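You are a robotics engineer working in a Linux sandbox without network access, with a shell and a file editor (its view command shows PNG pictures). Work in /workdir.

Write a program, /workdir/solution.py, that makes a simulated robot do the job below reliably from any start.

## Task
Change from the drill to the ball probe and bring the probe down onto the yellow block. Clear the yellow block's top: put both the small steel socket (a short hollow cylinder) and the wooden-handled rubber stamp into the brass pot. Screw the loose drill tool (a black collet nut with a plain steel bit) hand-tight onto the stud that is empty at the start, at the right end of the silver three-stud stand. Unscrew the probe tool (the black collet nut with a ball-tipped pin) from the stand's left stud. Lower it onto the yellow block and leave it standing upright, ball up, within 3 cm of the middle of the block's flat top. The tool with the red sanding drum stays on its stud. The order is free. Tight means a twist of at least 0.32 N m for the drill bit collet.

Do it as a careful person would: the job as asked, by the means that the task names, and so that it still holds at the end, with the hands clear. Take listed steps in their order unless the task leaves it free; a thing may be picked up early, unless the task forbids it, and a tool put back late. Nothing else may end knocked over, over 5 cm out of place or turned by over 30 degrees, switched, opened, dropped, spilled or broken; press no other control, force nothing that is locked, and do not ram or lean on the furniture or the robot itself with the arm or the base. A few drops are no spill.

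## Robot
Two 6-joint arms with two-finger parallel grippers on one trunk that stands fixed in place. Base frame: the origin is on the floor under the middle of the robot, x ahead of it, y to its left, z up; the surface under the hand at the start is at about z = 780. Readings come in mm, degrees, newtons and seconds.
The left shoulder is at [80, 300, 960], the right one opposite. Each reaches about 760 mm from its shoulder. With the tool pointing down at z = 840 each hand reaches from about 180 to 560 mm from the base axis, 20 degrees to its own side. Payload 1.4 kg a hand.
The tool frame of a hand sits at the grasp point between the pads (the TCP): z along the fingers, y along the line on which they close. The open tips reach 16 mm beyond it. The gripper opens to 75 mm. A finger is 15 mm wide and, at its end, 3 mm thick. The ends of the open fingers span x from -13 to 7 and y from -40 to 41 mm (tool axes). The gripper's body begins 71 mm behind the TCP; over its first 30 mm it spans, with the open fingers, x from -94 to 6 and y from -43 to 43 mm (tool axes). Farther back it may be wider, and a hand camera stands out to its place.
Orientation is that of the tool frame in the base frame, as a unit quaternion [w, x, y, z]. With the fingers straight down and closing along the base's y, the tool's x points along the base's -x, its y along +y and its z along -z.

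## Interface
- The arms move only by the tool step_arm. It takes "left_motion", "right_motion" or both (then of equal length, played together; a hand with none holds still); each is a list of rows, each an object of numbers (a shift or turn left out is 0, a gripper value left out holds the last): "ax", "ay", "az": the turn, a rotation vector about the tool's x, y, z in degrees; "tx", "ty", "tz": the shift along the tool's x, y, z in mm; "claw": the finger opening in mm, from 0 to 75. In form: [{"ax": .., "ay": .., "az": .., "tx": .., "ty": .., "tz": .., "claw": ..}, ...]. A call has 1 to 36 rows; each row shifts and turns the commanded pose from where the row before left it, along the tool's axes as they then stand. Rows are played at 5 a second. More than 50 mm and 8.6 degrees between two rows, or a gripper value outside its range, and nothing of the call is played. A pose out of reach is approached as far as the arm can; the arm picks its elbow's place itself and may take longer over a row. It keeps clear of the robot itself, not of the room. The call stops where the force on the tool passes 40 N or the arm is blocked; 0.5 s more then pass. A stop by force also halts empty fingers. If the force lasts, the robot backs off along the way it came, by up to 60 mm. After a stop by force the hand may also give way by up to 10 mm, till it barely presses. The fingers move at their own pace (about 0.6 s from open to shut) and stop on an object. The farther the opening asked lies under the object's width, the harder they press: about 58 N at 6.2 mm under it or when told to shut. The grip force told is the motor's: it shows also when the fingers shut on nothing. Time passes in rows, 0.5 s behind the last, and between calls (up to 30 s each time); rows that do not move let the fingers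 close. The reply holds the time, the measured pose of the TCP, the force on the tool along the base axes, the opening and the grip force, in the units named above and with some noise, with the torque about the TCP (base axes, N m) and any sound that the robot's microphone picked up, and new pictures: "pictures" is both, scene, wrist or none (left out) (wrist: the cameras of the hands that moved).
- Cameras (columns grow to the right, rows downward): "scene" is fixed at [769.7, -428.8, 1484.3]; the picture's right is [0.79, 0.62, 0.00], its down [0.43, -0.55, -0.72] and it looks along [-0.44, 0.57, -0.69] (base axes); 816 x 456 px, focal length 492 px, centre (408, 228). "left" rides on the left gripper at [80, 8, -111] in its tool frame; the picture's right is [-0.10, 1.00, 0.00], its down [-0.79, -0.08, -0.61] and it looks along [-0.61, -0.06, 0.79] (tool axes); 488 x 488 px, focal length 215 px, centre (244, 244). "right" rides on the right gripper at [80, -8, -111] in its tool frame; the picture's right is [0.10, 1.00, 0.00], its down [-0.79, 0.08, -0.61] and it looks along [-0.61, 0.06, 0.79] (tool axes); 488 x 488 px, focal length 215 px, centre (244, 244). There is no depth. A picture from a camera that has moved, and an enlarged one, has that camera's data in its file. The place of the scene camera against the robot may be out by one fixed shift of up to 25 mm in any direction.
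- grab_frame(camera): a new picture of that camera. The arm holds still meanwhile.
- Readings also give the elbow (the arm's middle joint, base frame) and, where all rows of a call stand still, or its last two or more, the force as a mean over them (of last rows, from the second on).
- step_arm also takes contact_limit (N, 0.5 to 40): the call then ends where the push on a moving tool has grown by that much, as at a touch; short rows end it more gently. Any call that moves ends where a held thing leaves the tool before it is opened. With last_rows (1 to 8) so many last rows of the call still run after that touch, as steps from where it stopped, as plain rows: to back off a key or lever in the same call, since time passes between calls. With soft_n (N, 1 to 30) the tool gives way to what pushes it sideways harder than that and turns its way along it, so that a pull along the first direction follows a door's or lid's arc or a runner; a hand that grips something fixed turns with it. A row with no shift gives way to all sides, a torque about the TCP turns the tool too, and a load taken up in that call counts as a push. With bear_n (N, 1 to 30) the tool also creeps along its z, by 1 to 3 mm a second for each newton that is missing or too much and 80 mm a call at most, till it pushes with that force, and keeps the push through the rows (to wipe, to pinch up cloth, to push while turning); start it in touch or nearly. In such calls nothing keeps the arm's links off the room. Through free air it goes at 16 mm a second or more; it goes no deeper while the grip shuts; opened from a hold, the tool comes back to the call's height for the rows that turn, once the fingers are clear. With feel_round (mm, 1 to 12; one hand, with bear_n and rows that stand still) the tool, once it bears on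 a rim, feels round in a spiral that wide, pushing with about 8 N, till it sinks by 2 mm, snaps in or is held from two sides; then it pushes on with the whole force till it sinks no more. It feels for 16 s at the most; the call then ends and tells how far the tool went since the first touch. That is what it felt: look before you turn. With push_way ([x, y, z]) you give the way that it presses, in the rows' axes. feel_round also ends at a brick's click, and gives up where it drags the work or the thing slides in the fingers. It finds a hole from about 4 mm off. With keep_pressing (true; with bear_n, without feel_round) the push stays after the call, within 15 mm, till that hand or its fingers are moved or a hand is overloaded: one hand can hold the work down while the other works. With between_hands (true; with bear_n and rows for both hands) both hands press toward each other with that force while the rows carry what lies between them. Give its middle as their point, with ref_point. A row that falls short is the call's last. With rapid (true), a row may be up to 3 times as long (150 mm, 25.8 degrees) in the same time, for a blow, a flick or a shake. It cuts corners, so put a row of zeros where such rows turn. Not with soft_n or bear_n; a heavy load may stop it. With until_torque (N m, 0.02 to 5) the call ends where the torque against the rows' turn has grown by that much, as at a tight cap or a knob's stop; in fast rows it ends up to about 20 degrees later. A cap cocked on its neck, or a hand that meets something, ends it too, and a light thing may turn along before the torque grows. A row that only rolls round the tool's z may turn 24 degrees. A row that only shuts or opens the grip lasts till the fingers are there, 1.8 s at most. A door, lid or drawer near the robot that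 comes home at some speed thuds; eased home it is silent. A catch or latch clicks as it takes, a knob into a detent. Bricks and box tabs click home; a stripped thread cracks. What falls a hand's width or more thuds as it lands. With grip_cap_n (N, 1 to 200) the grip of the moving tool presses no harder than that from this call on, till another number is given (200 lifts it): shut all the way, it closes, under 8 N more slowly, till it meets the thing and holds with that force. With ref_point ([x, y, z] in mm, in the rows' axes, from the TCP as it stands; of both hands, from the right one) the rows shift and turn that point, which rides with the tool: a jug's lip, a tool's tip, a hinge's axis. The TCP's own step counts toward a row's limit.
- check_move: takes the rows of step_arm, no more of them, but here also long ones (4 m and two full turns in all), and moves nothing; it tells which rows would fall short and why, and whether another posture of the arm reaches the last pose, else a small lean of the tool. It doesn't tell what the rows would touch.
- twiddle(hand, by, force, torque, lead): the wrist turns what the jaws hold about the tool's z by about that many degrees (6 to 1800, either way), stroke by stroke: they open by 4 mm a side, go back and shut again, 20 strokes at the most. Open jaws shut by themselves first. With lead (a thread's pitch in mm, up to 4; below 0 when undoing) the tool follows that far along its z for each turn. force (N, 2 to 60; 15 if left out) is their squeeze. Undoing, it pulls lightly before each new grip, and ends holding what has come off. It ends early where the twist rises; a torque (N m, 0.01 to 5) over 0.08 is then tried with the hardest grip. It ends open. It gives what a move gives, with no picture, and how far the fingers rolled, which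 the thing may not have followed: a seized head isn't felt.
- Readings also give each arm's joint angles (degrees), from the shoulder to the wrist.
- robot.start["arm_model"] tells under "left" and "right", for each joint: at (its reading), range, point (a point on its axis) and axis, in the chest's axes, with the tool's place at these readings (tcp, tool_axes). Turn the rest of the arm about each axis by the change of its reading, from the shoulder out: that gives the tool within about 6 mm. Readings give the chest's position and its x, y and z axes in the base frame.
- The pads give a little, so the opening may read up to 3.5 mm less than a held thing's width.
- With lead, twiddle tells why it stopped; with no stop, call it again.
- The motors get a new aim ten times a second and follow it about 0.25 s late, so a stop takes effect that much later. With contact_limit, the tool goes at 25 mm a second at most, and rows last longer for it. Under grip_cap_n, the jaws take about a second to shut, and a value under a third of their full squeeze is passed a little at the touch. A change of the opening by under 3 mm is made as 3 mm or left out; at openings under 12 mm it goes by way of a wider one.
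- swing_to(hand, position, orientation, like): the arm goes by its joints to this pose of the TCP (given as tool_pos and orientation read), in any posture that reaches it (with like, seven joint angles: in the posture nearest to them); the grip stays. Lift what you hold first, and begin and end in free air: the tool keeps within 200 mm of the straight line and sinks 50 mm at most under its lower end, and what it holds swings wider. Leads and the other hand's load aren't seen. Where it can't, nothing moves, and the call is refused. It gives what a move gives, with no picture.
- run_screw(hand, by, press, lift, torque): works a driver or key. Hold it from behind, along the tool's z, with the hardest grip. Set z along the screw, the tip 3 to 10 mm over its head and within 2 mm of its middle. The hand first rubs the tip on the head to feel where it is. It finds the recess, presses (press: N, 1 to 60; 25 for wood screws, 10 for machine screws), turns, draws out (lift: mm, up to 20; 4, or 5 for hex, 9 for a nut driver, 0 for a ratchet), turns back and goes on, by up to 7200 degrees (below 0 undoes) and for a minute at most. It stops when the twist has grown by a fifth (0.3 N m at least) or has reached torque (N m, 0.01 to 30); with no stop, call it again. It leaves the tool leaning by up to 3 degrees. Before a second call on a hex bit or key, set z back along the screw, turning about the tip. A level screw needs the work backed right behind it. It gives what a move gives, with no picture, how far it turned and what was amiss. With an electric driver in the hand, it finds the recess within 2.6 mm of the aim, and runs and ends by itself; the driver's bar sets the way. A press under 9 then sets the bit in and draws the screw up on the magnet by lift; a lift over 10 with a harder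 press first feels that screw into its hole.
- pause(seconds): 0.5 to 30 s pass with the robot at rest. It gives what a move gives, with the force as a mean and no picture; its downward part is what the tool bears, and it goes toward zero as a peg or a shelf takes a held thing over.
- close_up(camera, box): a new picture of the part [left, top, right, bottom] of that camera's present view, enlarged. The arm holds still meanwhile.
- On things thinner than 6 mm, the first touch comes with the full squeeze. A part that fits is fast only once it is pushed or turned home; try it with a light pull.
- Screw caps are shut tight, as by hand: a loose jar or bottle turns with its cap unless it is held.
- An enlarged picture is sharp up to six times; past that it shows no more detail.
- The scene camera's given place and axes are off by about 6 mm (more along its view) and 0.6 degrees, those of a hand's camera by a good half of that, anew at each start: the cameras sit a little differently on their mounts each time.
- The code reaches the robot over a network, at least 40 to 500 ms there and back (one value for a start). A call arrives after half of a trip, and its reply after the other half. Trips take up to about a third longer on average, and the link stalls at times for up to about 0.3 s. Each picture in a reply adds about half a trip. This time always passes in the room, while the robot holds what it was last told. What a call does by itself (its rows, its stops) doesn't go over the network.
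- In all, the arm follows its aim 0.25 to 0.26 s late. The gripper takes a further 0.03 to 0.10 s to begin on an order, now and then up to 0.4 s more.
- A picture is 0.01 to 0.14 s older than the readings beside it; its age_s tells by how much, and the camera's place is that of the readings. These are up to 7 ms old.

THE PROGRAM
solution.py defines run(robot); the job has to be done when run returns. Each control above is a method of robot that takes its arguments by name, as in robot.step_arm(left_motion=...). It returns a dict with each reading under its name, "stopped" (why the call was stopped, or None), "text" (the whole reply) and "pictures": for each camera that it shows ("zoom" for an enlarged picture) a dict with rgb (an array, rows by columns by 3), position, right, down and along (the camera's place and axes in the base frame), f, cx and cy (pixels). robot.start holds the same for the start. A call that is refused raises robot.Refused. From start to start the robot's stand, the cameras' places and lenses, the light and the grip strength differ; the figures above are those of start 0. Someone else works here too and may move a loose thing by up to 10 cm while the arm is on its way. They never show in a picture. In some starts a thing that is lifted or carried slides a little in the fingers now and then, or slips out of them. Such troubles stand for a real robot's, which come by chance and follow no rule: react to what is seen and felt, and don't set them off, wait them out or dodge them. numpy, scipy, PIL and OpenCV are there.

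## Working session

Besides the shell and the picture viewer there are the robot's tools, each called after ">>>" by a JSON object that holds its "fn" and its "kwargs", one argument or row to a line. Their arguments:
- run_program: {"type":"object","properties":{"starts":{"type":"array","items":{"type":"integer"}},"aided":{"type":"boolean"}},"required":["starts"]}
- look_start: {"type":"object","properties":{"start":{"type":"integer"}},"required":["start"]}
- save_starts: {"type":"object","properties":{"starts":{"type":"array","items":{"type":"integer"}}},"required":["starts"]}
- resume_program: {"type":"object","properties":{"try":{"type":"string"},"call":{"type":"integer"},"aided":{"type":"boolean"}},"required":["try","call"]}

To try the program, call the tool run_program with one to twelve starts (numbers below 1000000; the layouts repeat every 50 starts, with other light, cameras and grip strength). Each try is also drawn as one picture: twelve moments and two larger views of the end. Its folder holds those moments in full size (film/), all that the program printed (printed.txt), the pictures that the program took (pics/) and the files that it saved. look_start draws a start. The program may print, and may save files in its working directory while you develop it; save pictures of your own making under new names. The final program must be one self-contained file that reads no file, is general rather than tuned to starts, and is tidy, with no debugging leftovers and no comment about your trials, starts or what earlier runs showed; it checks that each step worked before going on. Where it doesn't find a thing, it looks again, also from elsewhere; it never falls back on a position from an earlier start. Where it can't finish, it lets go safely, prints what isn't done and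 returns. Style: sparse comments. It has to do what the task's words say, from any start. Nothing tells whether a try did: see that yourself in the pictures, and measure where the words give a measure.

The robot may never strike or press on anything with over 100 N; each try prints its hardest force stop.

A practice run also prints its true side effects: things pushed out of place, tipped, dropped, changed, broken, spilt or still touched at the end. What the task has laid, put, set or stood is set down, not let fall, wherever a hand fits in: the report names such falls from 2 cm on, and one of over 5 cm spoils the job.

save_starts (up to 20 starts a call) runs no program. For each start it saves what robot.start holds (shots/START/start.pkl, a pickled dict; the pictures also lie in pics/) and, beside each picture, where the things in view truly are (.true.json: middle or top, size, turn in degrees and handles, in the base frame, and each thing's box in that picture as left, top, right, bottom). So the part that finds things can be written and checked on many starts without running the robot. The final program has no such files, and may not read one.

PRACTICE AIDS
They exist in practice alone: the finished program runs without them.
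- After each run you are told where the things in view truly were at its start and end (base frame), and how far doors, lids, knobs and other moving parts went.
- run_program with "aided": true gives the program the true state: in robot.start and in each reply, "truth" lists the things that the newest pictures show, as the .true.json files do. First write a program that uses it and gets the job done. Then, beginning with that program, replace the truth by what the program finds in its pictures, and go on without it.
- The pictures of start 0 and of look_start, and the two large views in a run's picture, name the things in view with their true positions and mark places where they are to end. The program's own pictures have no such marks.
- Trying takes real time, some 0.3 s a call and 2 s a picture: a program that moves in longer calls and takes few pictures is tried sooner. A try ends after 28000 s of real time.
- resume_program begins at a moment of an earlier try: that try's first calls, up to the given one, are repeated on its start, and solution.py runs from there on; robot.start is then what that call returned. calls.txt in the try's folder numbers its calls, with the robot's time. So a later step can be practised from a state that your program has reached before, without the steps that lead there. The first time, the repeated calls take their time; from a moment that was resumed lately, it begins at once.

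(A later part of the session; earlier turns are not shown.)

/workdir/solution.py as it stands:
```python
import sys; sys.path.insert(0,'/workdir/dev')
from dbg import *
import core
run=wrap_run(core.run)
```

>>> {"fn": "run_program", "kwargs": {
  "starts": [28,34,26,39,40,41,42,43,44,45,46,47]
}}

```text
start 28: the program ran to its end; ended at 572 s after 361 calls; force stops 0; side effects: none; picture: runs/027_start28/film.png
truly, at the start (base frame, mm): socket middle [630.0, 194.0, 852.0], turned -90.0 degrees; brass oil pot middle [650.0, -70.0, 820.0], turned -90.0 degrees; rubber stamp middle [630.0, 128.0, 872.0], turned -90.0 degrees; right collet stud middle [450.0, 45.0, 809.0], turned -90.0 degrees; left collet stud middle [450.0, 215.0, 809.0], turned -90.0 degrees; ball probe collet middle [450.0, 215.0, 853.0], turned -90.0 degrees; yellow block top top [630.0, 160.0, 835.0], turned 0.0 degrees; sanding drum collet middle [450.0, 130.0, 853.0], turned -90.0 degrees; sanding block middle [430.0, 530.0, 795.0], turned -80.0 degrees; small yellow block middle [628.0, 160.0, 813.0], turned 0.0 degrees; drill bit collet middle [540.0, -60.0, 817.0], turned -90.0 degrees; sponge middle [430.0, 680.0, 796.0]; index card middle [560.0, 690.0, 781.0], turned -95.0 degrees
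truly, at the end (base frame, mm): socket middle [681.0, -57.0, 798.0], turned -152.0 degrees; brass oil pot middle [659.0, -66.0, 820.0], turned -89.0 degrees; rubber stamp middle [647.0, -72.0, 842.0], turned -106.0 degrees; right collet stud middle [450.0, 45.0, 809.0], turned -90.0 degrees; left collet stud middle [450.0, 215.0, 809.0], turned -90.0 degrees; ball probe collet middle [631.0, 162.0, 873.0], turned -14.0 degrees; yellow block top top [630.0, 160.0, 835.0], turned 0.0 degrees; sanding block middle [430.0, 530.0, 795.0], turned -80.0 degrees; sanding drum collet middle [450.0, 130.0, 853.0], turned -90.0 degrees; sponge middle [430.0, 680.0, 796.0]; drill bit collet middle [450.0, 45.0, 853.0], turned -7.0 degrees; small yellow block middle [628.0, 160.0, 813.0], turned 0.0 degrees

start 34: the program ran to its end; ended at 619 s after 361 calls; force stops 0; side effects: none; picture: runs/027_start34/film.png
truly, at the start (base frame, mm): socket middle [630.0, 144.0, 852.0], turned -90.0 degrees; brass oil pot middle [650.0, -120.0, 820.0], turned -90.0 degrees; rubber stamp middle [630.0, 78.0, 872.0], turned -90.0 degrees; right collet stud middle [450.0, -5.0, 809.0], turned -90.0 degrees; left collet stud middle [450.0, 165.0, 809.0], turned -90.0 degrees; ball probe collet middle [450.0, 165.0, 853.0], turned -90.0 degrees; yellow block top top [630.0, 110.0, 835.0], turned 0.0 degrees; sanding block middle [430.0, 480.0, 795.0], turned -80.0 degrees; sanding drum collet middle [450.0, 80.0, 853.0], turned -90.0 degrees; drill bit collet middle [540.0, -110.0, 817.0], turned -90.0 degrees; small yellow block middle [628.0, 110.0, 813.0], turned 0.0 degrees; index card middle [560.0, 640.0, 781.0], turned -95.0 degrees; molded cover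 middle [730.0, 570.0, 797.0], turned -86.0 degrees
truly, at the end (base frame, mm): socket middle [679.0, -109.0, 798.0], turned -124.0 degrees; brass oil pot middle [659.0, -117.0, 820.0], turned -90.0 degrees; rubber stamp middle [652.0, -118.0, 847.0], turned -105.0 degrees; right collet stud middle [450.0, -5.0, 809.0], turned -90.0 degrees; left collet stud middle [450.0, 165.0, 809.0], turned -90.0 degrees; ball probe collet middle [633.0, 109.0, 873.0], turned -83.0 degrees; yellow block top top [630.0, 110.0, 835.0], turned 0.0 degrees; sanding drum collet middle [450.0, 80.0, 853.0], turned -90.0 degrees; drill bit collet middle [450.0, -5.0, 853.0], turned -19.0 degrees

start 26: the program ran to its end; ended at 726 s after 426 calls; force stops 0; side effects: none; picture: runs/027_start26/film.png
truly, at the start (base frame, mm): socket middle [680.0, 144.0, 852.0], turned -90.0 degrees; brass oil pot middle [700.0, -120.0, 820.0], turned -90.0 degrees; rubber stamp middle [680.0, 78.0, 872.0], turned -90.0 degrees; right collet stud middle [500.0, -5.0, 809.0], turned -90.0 degrees; left collet stud middle [500.0, 165.0, 809.0], turned -90.0 degrees; ball probe collet middle [500.0, 165.0, 853.0], turned -90.0 degrees; yellow block top top [680.0, 110.0, 835.0], turned 0.0 degrees; sanding block middle [480.0, 480.0, 795.0], turned -80.0 degrees; sanding drum collet middle [500.0, 80.0, 853.0], turned -90.0 degrees; drill bit collet middle [590.0, -110.0, 817.0], turned -90.0 degrees; small yellow block middle [678.0, 110.0, 813.0], turned 0.0 degrees; sponge middle [480.0, 630.0, 796.0]; index card middle [610.0, 640.0, 781.0], turned -95.0 degrees
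truly, at the end (base frame, mm): socket middle [727.0, -111.0, 798.0], turned -124.0 degrees; brass oil pot middle [704.0, -119.0, 820.0], turned -89.0 degrees; rubber stamp middle [693.0, -125.0, 841.0], turned -135.0 degrees; right collet stud middle [500.0, -5.0, 809.0], turned -90.0 degrees; left collet stud middle [500.0, 165.0, 809.0], turned -90.0 degrees; ball probe collet middle [686.0, 108.0, 873.0], turned -48.0 degrees; yellow block top top [680.0, 110.0, 835.0], turned 0.0 degrees; sanding block middle [480.0, 480.0, 795.0], turned -80.0 degrees; sanding drum collet middle [500.0, 80.0, 853.0], turned -90.0 degrees; sponge middle [480.0, 630.0, 796.0]; drill bit collet middle [500.0, -5.0, 853.0], turned -15.0 degrees

start 39: the program ran to its end; ended at 690 s after 384 calls; force stops 0; side effects: none; picture: runs/027_start39/film.png
truly, at the start (base frame, mm): socket middle [630.0, 194.0, 852.0], turned -90.0 degrees; brass oil pot middle [650.0, -70.0, 820.0], turned -90.0 degrees; rubber stamp middle [630.0, 128.0, 872.0], turned -90.0 degrees; right collet stud middle [450.0, 45.0, 809.0], turned -90.0 degrees; left collet stud middle [450.0, 215.0, 809.0], turned -90.0 degrees; ball probe collet middle [450.0, 215.0, 853.0], turned -90.0 degrees; yellow block top top [630.0, 160.0, 835.0], turned 0.0 degrees; sanding drum collet middle [450.0, 130.0, 853.0], turned -90.0 degrees; sanding block middle [430.0, 530.0, 795.0], turned -80.0 degrees; small yellow block middle [628.0, 160.0, 813.0], turned 0.0 degrees; drill bit collet middle [540.0, -60.0, 817.0], turned -90.0 degrees; sponge middle [430.0, 680.0, 796.0]; index card middle [560.0, 690.0, 781.0], turned -95.0 degrees
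truly, at the end (base frame, mm): socket middle [679.0, -63.0, 798.0], turned -139.0 degrees; brass oil pot middle [656.0, -70.0, 820.0], turned -88.0 degrees; rubber stamp middle [643.0, -72.0, 841.0], turned -134.0 degrees; right collet stud middle [450.0, 45.0, 809.0], turned -90.0 degrees; left collet stud middle [450.0, 215.0, 809.0], turned -90.0 degrees; ball probe collet middle [636.0, 158.0, 873.0], turned -13.0 degrees; yellow block top top [630.0, 160.0, 835.0], turned 0.0 degrees; sanding block middle [430.0, 530.0, 795.0], turned -80.0 degrees; sanding drum collet middle [450.0, 130.0, 853.0], turned -90.0 degrees; drill bit collet middle [450.0, 45.0, 853.0], turned -14.0 degrees; sponge middle [430.0, 680.0, 796.0]; small yellow block middle [628.0, 160.0, 813.0], turned 0.0 degrees

start 40: the program ran to its end; ended at 648 s after 376 calls; force stops 0; side effects: none; picture: runs/027_start40/film.png
truly, at the start (base frame, mm): socket middle [630.0, 144.0, 852.0], turned -90.0 degrees; brass oil pot middle [650.0, -120.0, 820.0], turned -90.0 degrees; rubber stamp middle [630.0, 78.0, 872.0], turned -90.0 degrees; right collet stud middle [450.0, -5.0, 809.0], turned -90.0 degrees; left collet stud middle [450.0, 165.0, 809.0], turned -90.0 degrees; ball probe collet middle [450.0, 165.0, 853.0], turned -90.0 degrees; yellow block top top [630.0, 110.0, 835.0], turned 0.0 degrees; sanding block middle [430.0, 480.0, 795.0], turned -80.0 degrees; sanding drum collet middle [450.0, 80.0, 853.0], turned -90.0 degrees; drill bit collet middle [540.0, -110.0, 817.0], turned -90.0 degrees; small yellow block middle [628.0, 110.0, 813.0], turned 0.0 degrees; sponge middle [430.0, 630.0, 796.0]; index card middle [560.0, 640.0, 781.0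], turned -95.0 degrees; molded cover middle [730.0, 570.0, 797.0], turned -86.0 degrees
truly, at the end (base frame, mm): socket middle [681.0, -113.0, 798.0], turned -138.0 degrees; brass oil pot middle [658.0, -120.0, 820.0], turned -88.0 degrees; rubber stamp middle [645.0, -123.0, 841.0], turned -105.0 degrees; right collet stud middle [450.0, -5.0, 809.0], turned -90.0 degrees; left collet stud middle [450.0, 165.0, 809.0], turned -90.0 degrees; ball probe collet middle [634.0, 111.0, 873.0], turned -91.0 degrees; yellow block top top [630.0, 110.0, 835.0], turned 0.0 degrees; sanding block middle [430.0, 480.0, 795.0], turned -80.0 degrees; sanding drum collet middle [450.0, 80.0, 853.0], turned -90.0 degrees; sponge middle [430.0, 630.0, 796.0]; drill bit collet middle [450.0, -5.0, 853.0], turned -17.0 degrees

start 41: the program ran to its end; ended at 726 s after 365 calls; force stops 0; side effects: none; picture: runs/027_start41/film.png
truly, at the start (base frame, mm): socket middle [630.0, 194.0, 852.0], turned -90.0 degrees; brass oil pot middle [650.0, -70.0, 820.0], turned -90.0 degrees; rubber stamp middle [630.0, 128.0, 872.0], turned -90.0 degrees; right collet stud middle [450.0, 45.0, 809.0], turned -90.0 degrees; left collet stud middle [450.0, 215.0, 809.0], turned -90.0 degrees; ball probe collet middle [450.0, 215.0, 853.0], turned -90.0 degrees; yellow block top top [630.0, 160.0, 835.0], turned 0.0 degrees; sanding drum collet middle [450.0, 130.0, 853.0], turned -90.0 degrees; sanding block middle [430.0, 530.0, 795.0], turned -80.0 degrees; small yellow block middle [628.0, 160.0, 813.0], turned 0.0 degrees; drill bit collet middle [540.0, -60.0, 817.0], turned -90.0 degrees; sponge middle [430.0, 680.0, 796.0]; index card middle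 [560.0, 690.0, 781.0], turned -95.0 degrees
truly, at the end (base frame, mm): socket middle [673.0, -65.0, 798.0], turned -141.0 degrees; brass oil pot middle [655.0, -69.0, 820.0], turned -90.0 degrees; rubber stamp middle [641.0, -72.0, 844.0], turned -100.0 degrees; right collet stud middle [450.0, 45.0, 809.0], turned -90.0 degrees; left collet stud middle [450.0, 215.0, 809.0], turned -90.0 degrees; ball probe collet middle [631.0, 159.0, 873.0], turned -15.0 degrees; yellow block top top [630.0, 160.0, 835.0], turned 0.0 degrees; sanding block middle [430.0, 530.0, 795.0], turned -80.0 degrees; sanding drum collet middle [450.0, 130.0, 853.0], turned -90.0 degrees; drill bit collet middle [450.0, 45.0, 853.0], turned -18.0 degrees; sponge middle [430.0, 680.0, 796.0]; small yellow block middle [628.0, 160.0, 813.0], turned 0.0 degrees

start 42: the program ran to its end; ended at 612 s after 390 calls; force stops 0; side effects: none; picture: runs/027_start42/film.png
truly, at the start (base frame, mm): socket middle [630.0, 144.0, 852.0], turned -90.0 degrees; brass oil pot middle [650.0, -120.0, 820.0], turned -90.0 degrees; rubber stamp middle [630.0, 78.0, 872.0], turned -90.0 degrees; right collet stud middle [450.0, -5.0, 809.0], turned -90.0 degrees; left collet stud middle [450.0, 165.0, 809.0], turned -90.0 degrees; ball probe collet middle [450.0, 165.0, 853.0], turned -90.0 degrees; yellow block top top [630.0, 110.0, 835.0], turned 0.0 degrees; sanding block middle [430.0, 480.0, 795.0], turned -80.0 degrees; sanding drum collet middle [450.0, 80.0, 853.0], turned -90.0 degrees; drill bit collet middle [540.0, -110.0, 817.0], turned -90.0 degrees; small yellow block middle [628.0, 110.0, 813.0], turned 0.0 degrees; index card middle [560.0, 640.0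, 781.0], turned -95.0 degrees; molded cover middle [730.0, 570.0, 797.0], turned -86.0 degrees
truly, at the end (base frame, mm): socket middle [680.0, -112.0, 798.0], turned -127.0 degrees; brass oil pot middle [656.0, -119.0, 820.0], turned -90.0 degrees; rubber stamp middle [645.0, -126.0, 841.0], turned -106.0 degrees; right collet stud middle [450.0, -5.0, 809.0], turned -90.0 degrees; left collet stud middle [450.0, 165.0, 809.0], turned -90.0 degrees; ball probe collet middle [636.0, 110.0, 873.0], turned -18.0 degrees; yellow block top top [630.0, 110.0, 835.0], turned 0.0 degrees; sanding drum collet middle [450.0, 80.0, 853.0], turned -90.0 degrees; drill bit collet middle [450.0, -5.0, 853.0], turned -19.0 degrees; small yellow block middle [628.0, 110.0, 813.0], turned 0.0 degrees

start 43: the program ran to its end; ended at 592 s after 362 calls; force stops 0; side effects: none; picture: runs/027_start43/film.png
truly, at the start (base frame, mm): socket middle [630.0, 144.0, 852.0], turned -90.0 degrees; brass oil pot middle [650.0, -120.0, 820.0], turned -90.0 degrees; rubber stamp middle [630.0, 78.0, 872.0], turned -90.0 degrees; right collet stud middle [450.0, -5.0, 809.0], turned -90.0 degrees; left collet stud middle [450.0, 165.0, 809.0], turned -90.0 degrees; ball probe collet middle [450.0, 165.0, 853.0], turned -90.0 degrees; yellow block top top [630.0, 110.0, 835.0], turned 0.0 degrees; sanding block middle [430.0, 480.0, 795.0], turned -80.0 degrees; sanding drum collet middle [450.0, 80.0, 853.0], turned -90.0 degrees; drill bit collet middle [540.0, -110.0, 817.0], turned -90.0 degrees; small yellow block middle [628.0, 110.0, 813.0], turned 0.0 degrees; sponge middle [430.0, 630.0, 796.0]; index card middle [560.0, 640.0, 781.0],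 turned -95.0 degrees; molded cover middle [730.0, 570.0, 797.0], turned -86.0 degrees
truly, at the end (base frame, mm): socket middle [679.0, -113.0, 798.0], turned -126.0 degrees; brass oil pot middle [657.0, -120.0, 820.0], turned -88.0 degrees; rubber stamp middle [644.0, -124.0, 842.0], turned -106.0 degrees; right collet stud middle [450.0, -5.0, 809.0], turned -90.0 degrees; left collet stud middle [450.0, 165.0, 809.0], turned -90.0 degrees; ball probe collet middle [636.0, 112.0, 873.0], turned -27.0 degrees; yellow block top top [630.0, 110.0, 835.0], turned 0.0 degrees; sanding block middle [430.0, 480.0, 795.0], turned -80.0 degrees; sanding drum collet middle [450.0, 80.0, 853.0], turned -90.0 degrees; sponge middle [430.0, 630.0, 796.0]; drill bit collet middle [450.0, -5.0, 853.0], turned -13.0 degrees; index card middle [560.0, 640.0, 781.0], turned -95.0 degrees; small yellow block middle [628.0, 110.0, 813.0], turned 0.0 degrees

start 44: the program ran to its end; ended at 627 s after 371 calls; force stops 0; side effects: none; picture: runs/027_start44/film.png
truly, at the start (base frame, mm): socket middle [630.0, 144.0, 852.0], turned -90.0 degrees; brass oil pot middle [650.0, -120.0, 820.0], turned -90.0 degrees; rubber stamp middle [630.0, 78.0, 872.0], turned -90.0 degrees; right collet stud middle [450.0, -5.0, 809.0], turned -90.0 degrees; left collet stud middle [450.0, 165.0, 809.0], turned -90.0 degrees; ball probe collet middle [450.0, 165.0, 853.0], turned -90.0 degrees; yellow block top top [630.0, 110.0, 835.0], turned 0.0 degrees; sanding block middle [430.0, 480.0, 795.0], turned -80.0 degrees; sanding drum collet middle [450.0, 80.0, 853.0], turned -90.0 degrees; drill bit collet middle [540.0, -110.0, 817.0], turned -90.0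 degrees; small yellow block middle [628.0, 110.0, 813.0], turned 0.0 degrees; sponge middle [430.0, 630.0, 796.0]; index card middle [560.0, 640.0, 781.0], turned -95.0 degrees; molded cover middle [730.0, 570.0, 797.0], turned -86.0 degrees
truly, at the end (base frame, mm): socket middle [680.0, -114.0, 798.0], turned -151.0 degrees; brass oil pot middle [659.0, -122.0, 820.0], turned -89.0 degrees; rubber stamp middle [645.0, -123.0, 842.0], turned -107.0 degrees; right collet stud middle [450.0, -5.0, 809.0], turned -90.0 degrees; left collet stud middle [450.0, 165.0, 809.0], turned -90.0 degrees; ball probe collet middle [635.0, 114.0, 873.0], turned -23.0 degrees; yellow block top top [630.0, 110.0, 835.0], turned 0.0 degrees; sanding block middle [430.0, 480.0, 795.0], turned -80.0 degrees; sanding drum collet middle [450.0, 80.0, 853.0], turned -90.0 degrees; sponge middle [430.0, 630.0, 796.0]; drill bit collet middle [450.0, -5.0, 853.0], turned -13.0 degrees; index card middle [560.0, 640.0, 781.0], turned -95.0 degrees; small yellow block middle [628.0, 110.0, 813.0], turned 0.0 degrees

start 45: the program ran to its end; ended at 593 s after 335 calls; force stops 0; side effects: none; picture: runs/027_start45/film.png
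truly, at the start (base frame, mm): socket middle [630.0, 144.0, 852.0], turned -90.0 degrees; brass oil pot middle [650.0, -120.0, 820.0], turned -90.0 degrees; rubber stamp middle [630.0, 78.0, 872.0], turned -90.0 degrees; right collet stud middle [450.0, -5.0, 809.0], turned -90.0 degrees; left collet stud middle [450.0, 165.0, 809.0], turned -90.0 degrees; ball probe collet middle [450.0, 165.0, 853.0], turned -90.0 degrees; yellow block top top [630.0, 110.0, 835.0], turned 0.0 degrees; sanding block middle [430.0, 480.0, 795.0], turned -80.0 degrees; sanding drum collet middle [450.0, 80.0, 853.0], turned -90.0 degrees; drill bit collet middle [540.0, -110.0, 817.0], turned -90.0 degrees; small yellow block middle [628.0, 110.0, 813.0], turned 0.0 degrees; index card middle [560.0, 640.0, 781.0], turned -95.0 degrees; molded cover middle [730.0, 570.0, 797.0], turned -86.0 degrees
truly, at the end (base frame, mm): socket middle [680.0, -114.0, 798.0], turned -156.0 degrees; brass oil pot middle [659.0, -120.0, 820.0], turned -89.0 degrees; rubber stamp middle [646.0, -121.0, 843.0], turned -109.0 degrees; right collet stud middle [450.0, -5.0, 809.0], turned -90.0 degrees; left collet stud middle [450.0, 165.0, 809.0], turned -90.0 degrees; ball probe collet middle [633.0, 109.0, 873.0], turned -25.0 degrees; yellow block top top [630.0, 110.0, 835.0], turned 0.0 degrees; sanding drum collet middle [450.0, 80.0, 853.0], turned -90.0 degrees; drill bit collet middle [450.0, -5.0, 853.0], turned -15.0 degrees; small yellow block middle [628.0, 110.0, 813.0], turned 0.0 degrees

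start 46: the program ran to its end; ended at 624 s after 381 calls; force stops 0; side effects: none; picture: runs/027_start46/film.png
truly, at the start (base frame, mm): socket middle [630.0, 144.0, 852.0], turned -90.0 degrees; brass oil pot middle [650.0, -120.0, 820.0], turned -90.0 degrees; rubber stamp middle [630.0, 78.0, 872.0], turned -90.0 degrees; right collet stud middle [450.0, -5.0, 809.0], turned -90.0 degrees; left collet stud middle [450.0, 165.0, 809.0], turned -90.0 degrees; ball probe collet middle [450.0, 165.0, 853.0], turned -90.0 degrees; yellow block top top [630.0, 110.0, 835.0], turned 0.0 degrees; sanding block middle [430.0, 480.0, 795.0], turned -80.0 degrees; sanding drum collet middle [450.0, 80.0, 853.0], turned -90.0 degrees; drill bit collet middle [540.0, -110.0, 817.0], turned -90.0 degrees; small yellow block middle [628.0, 110.0, 813.0], turned 0.0 degrees; sponge middle [430.0, 630.0, 796.0]; index card middle [560.0, 640.0, 781.0], turned -95.0 degrees; molded cover middle [730.0, 570.0, 797.0], turned -86.0 degrees
truly, at the end (base frame, mm): socket middle [680.0, -111.0, 798.0], turned -128.0 degrees; brass oil pot middle [656.0, -119.0, 820.0], turned -90.0 degrees; rubber stamp middle [645.0, -124.0, 841.0], turned -105.0 degrees; right collet stud middle [450.0, -5.0, 809.0], turned -90.0 degrees; left collet stud middle [450.0, 165.0, 809.0], turned -90.0 degrees; ball probe collet middle [633.0, 109.0, 873.0], turned -20.0 degrees; yellow block top top [630.0, 110.0, 835.0], turned 0.0 degrees; sanding block middle [430.0, 480.0, 795.0], turned -80.0 degrees; sanding drum collet middle [450.0, 80.0, 853.0], turned -90.0 degrees; sponge middle [430.0, 630.0, 796.0]; drill bit collet middle [450.0, -5.0, 853.0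], turned -14.0 degrees; index card middle [560.0, 640.0, 781.0], turned -95.0 degrees; small yellow block middle [628.0, 110.0, 813.0], turned 0.0 degrees

start 47: the program ran to its end; ended at 691 s after 360 calls; force stops 0; side effects: none; picture: runs/027_start47/film.png
truly, at the start (base frame, mm): socket middle [630.0, 144.0, 852.0], turned -90.0 degrees; brass oil pot middle [650.0, -120.0, 820.0], turned -90.0 degrees; rubber stamp middle [630.0, 78.0, 872.0], turned -90.0 degrees; right collet stud middle [450.0, -5.0, 809.0], turned -90.0 degrees; left collet stud middle [450.0, 165.0, 809.0], turned -90.0 degrees; ball probe collet middle [450.0, 165.0, 853.0], turned -90.0 degrees; yellow block top top [630.0, 110.0, 835.0], turned 0.0 degrees; sanding block middle [430.0, 480.0, 795.0], turned -80.0 degrees; sanding drum collet middle [450.0, 80.0, 853.0], turned -90.0 degrees; drill bit collet middle [540.0, -110.0, 817.0], turned -90.0 degrees; small yellow block middle [628.0, 110.0, 813.0], turned 0.0 degrees; index card middle [560.0, 640.0, 781.0], turned -95.0 degrees; molded cover middle [730.0, 570.0, 797.0], turned -86.0 degrees
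truly, at the end (base frame, mm): socket middle [683.0, -118.0, 798.0], turned -136.0 degrees; brass oil pot middle [658.0, -120.0, 820.0], turned -88.0 degrees; rubber stamp middle [645.0, -123.0, 841.0], turned -111.0 degrees; right collet stud middle [450.0, -5.0, 809.0], turned -90.0 degrees; left collet stud middle [450.0, 165.0, 809.0], turned -90.0 degrees; ball probe collet middle [632.0, 109.0, 873.0], turned -24.0 degrees; yellow block top top [630.0, 110.0, 835.0], turned 0.0 degrees; sanding drum collet middle [450.0, 80.0, 853.0], turned -90.0 degrees; drill bit collet middle [450.0, -5.0, 853.0], turned -13.0 degrees
```

```bash
cd /workdir; grep -E "^X!|BUG" runs/027_start*/log.txt | cut -c1-200; for d in runs/027_start*; do echo $d $(cat $d/printed.txt | head -5); done; grep -E "^X< tighten" runs/027_start*/log.txt | head -30; ls runs/027_start26 | head -8; grep -E "^X" runs/027_start26/log.txt | grep -v feel | cut -c1-120
```

```text
runs/027_start28/log.txt:X! pick: the socket was not where it had been
runs/027_start28/log.txt:X! carry: the socket was not where it had been
runs/027_start28/log.txt:X! pass_over: the socket was not where it had been
runs/027_start28/log.txt:X! put_in_pot: the socket was not where it had been
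runs/027_start45/log.txt:X! pick: the socket was not where it had been
runs/027_start45/log.txt:X! carry: the socket was not where it had been
runs/027_start45/log.txt:X! pass_over: the socket was not where it had been
runs/027_start45/log.txt:X! put_in_pot: the socket was not where it had been
runs/027_start26
runs/027_start28
runs/027_start34
runs/027_start39
runs/027_start40
runs/027_start41
runs/027_start42
runs/027_start43
runs/027_start44
runs/027_start45
runs/027_start46
runs/027_start47
runs/027_start26/log.txt:X< tighten 1.0
runs/027_start28/log.txt:X< tighten 1.0
runs/027_start34/log.txt:X< tighten 1.0
runs/027_start39/log.txt:X< tighten 1.0
runs/027_start40/log.txt:X< tighten 1.0
runs/027_start41/log.txt:X< tighten 1.0
runs/027_start42/log.txt:X< tighten 1.0
runs/027_start43/log.txt:X< tighten 1.0
runs/027_start44/log.txt:X< tighten 1.0
runs/027_start45/log.txt:X< tighten 1.0
runs/027_start46/log.txt:X< tighten 1.0
runs/027_start47/log.txt:X< tighten 1.0
calls.pkl
calls.txt
film
film.png
fit001_stand.jpg
fit002_stand.jpg
fit003_stand.jpg
fit004_stand.jpg
X> take_stock
X> mount_drill
X> search drill tool
X> pick drill tool
X> start_thread
X> offset_on_stud
X< offset_on_stud [ 3.6 -0.5  0. ]
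X> offset_on_stud
X< offset_on_stud [ 3.6 -0.5  0. ]
X> offset_on_stud
X< offset_on_stud [ 3.5 -0.3  0. ]
X> offset_on_stud
X< offset_on_stud [-0.  -0.4  0. ]
X> tighten
X< tighten 1.0
X> let_go
X> put_in_pot socket
X> search brass pot
X> search socket
X> pass_over socket
X> carry socket
X> pick socket
X> set_down
X> release 16 41.0
X> pick socket
X> socket_release
X< socket_release [13.8  4.3 64.2] tilt 50 low 36 2.7s
X> socket_release
X< socket_release [15.2  4.5 64.5] tilt 53 low 37 2.9s
X> socket_release
X< socket_release [11.8  3.6 61.5] tilt 50 low 38 2.3s
X> release 5 110
X> search brass pot
X> search socket
X> let_go
X> put_in_pot stamp
X> search brass pot
X> search stamp
X> pass_over stamp
X> carry stamp
X> pick stamp
X> set_down
X> release 16 46.7
X> pick stamp
X> stamp_release
X< stamp_release [-7.5 -2.1 76.9] tilt 49 low 19 0.1s
X> stamp_release
X< stamp_release [-8.  -2.2 77.4] tilt 49 low 19 0.1s
X> stamp_release
X< stamp_release [-8.  -2.2 77.4] tilt 49 low 19 0.1s
X> release 10 110
X> search brass pot
X> search stamp
X> let_go
X> move_probe
X> grip_on_stud probe tool 1 -89.01321434544421
X> unscrew probe tool 1
X> search probe tool
X> carry probe tool
X> set_down
X> release 16 91.5
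X> let_go
X> mount_drill
X> let_go
X> put_in_pot socket
X> search brass pot
X> search socket
X> let_go
X> put_in_pot stamp
X> search brass pot
X> search stamp
X> let_go
X> move_probe
X> search probe tool
X> let_go
```

View /workdir/runs/027_start26/film.png

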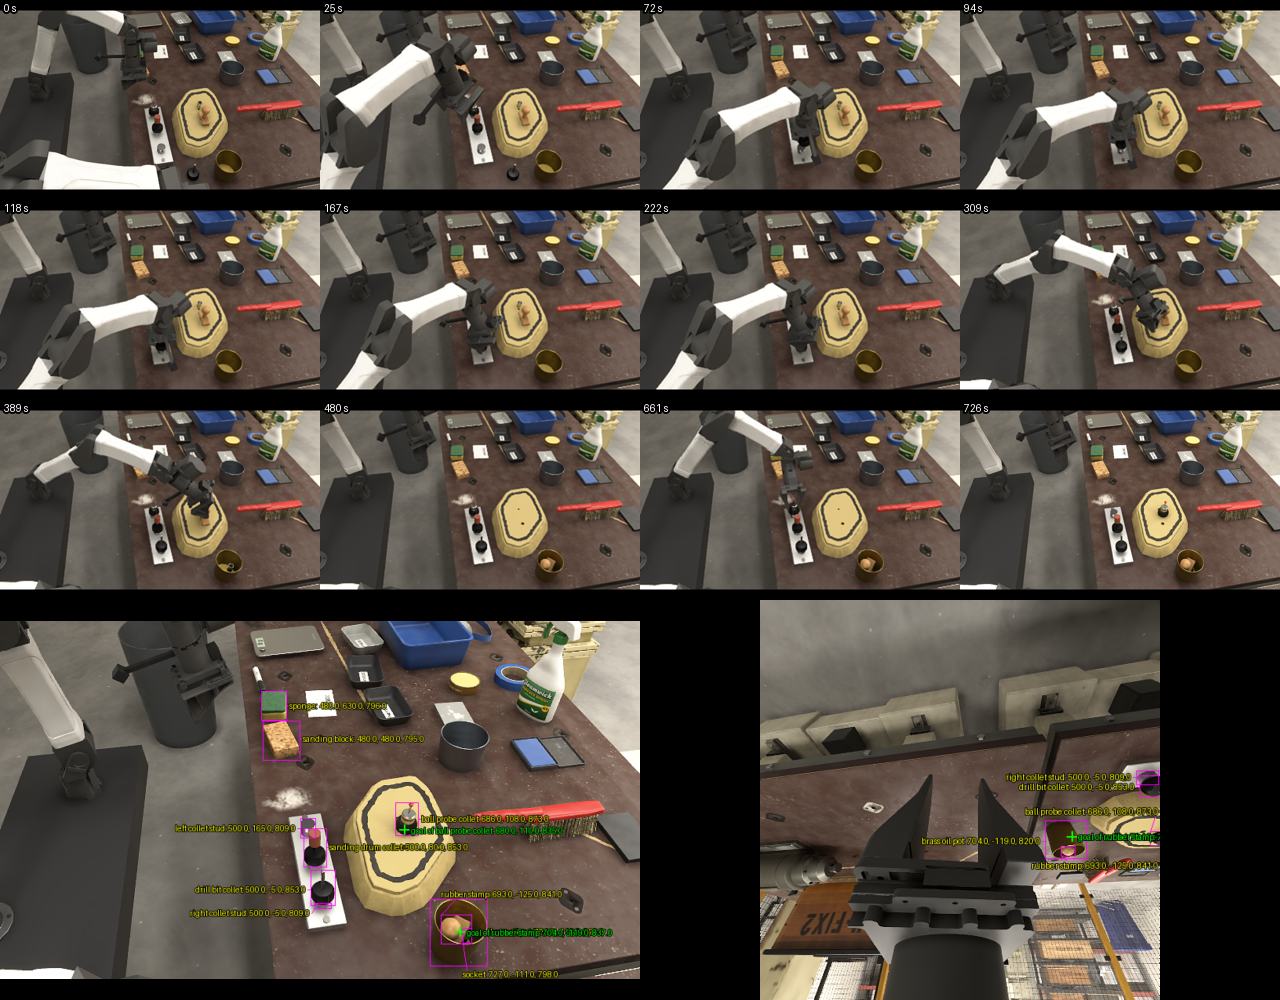

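```bash
cd /workdir; cp -r src src_027; cp dev/core.py dev/core_027.py; cp dev/core.py solution.py; python3 -c "import ast;ast.parse(open('solution.py').read())"; grep -nE "open\(|pickle|truth|/workdir" solution.py; awk '{ if (length($0)>130) c++ } END {print c, "long lines"}' solution.py
```

```text
7 long lines
```

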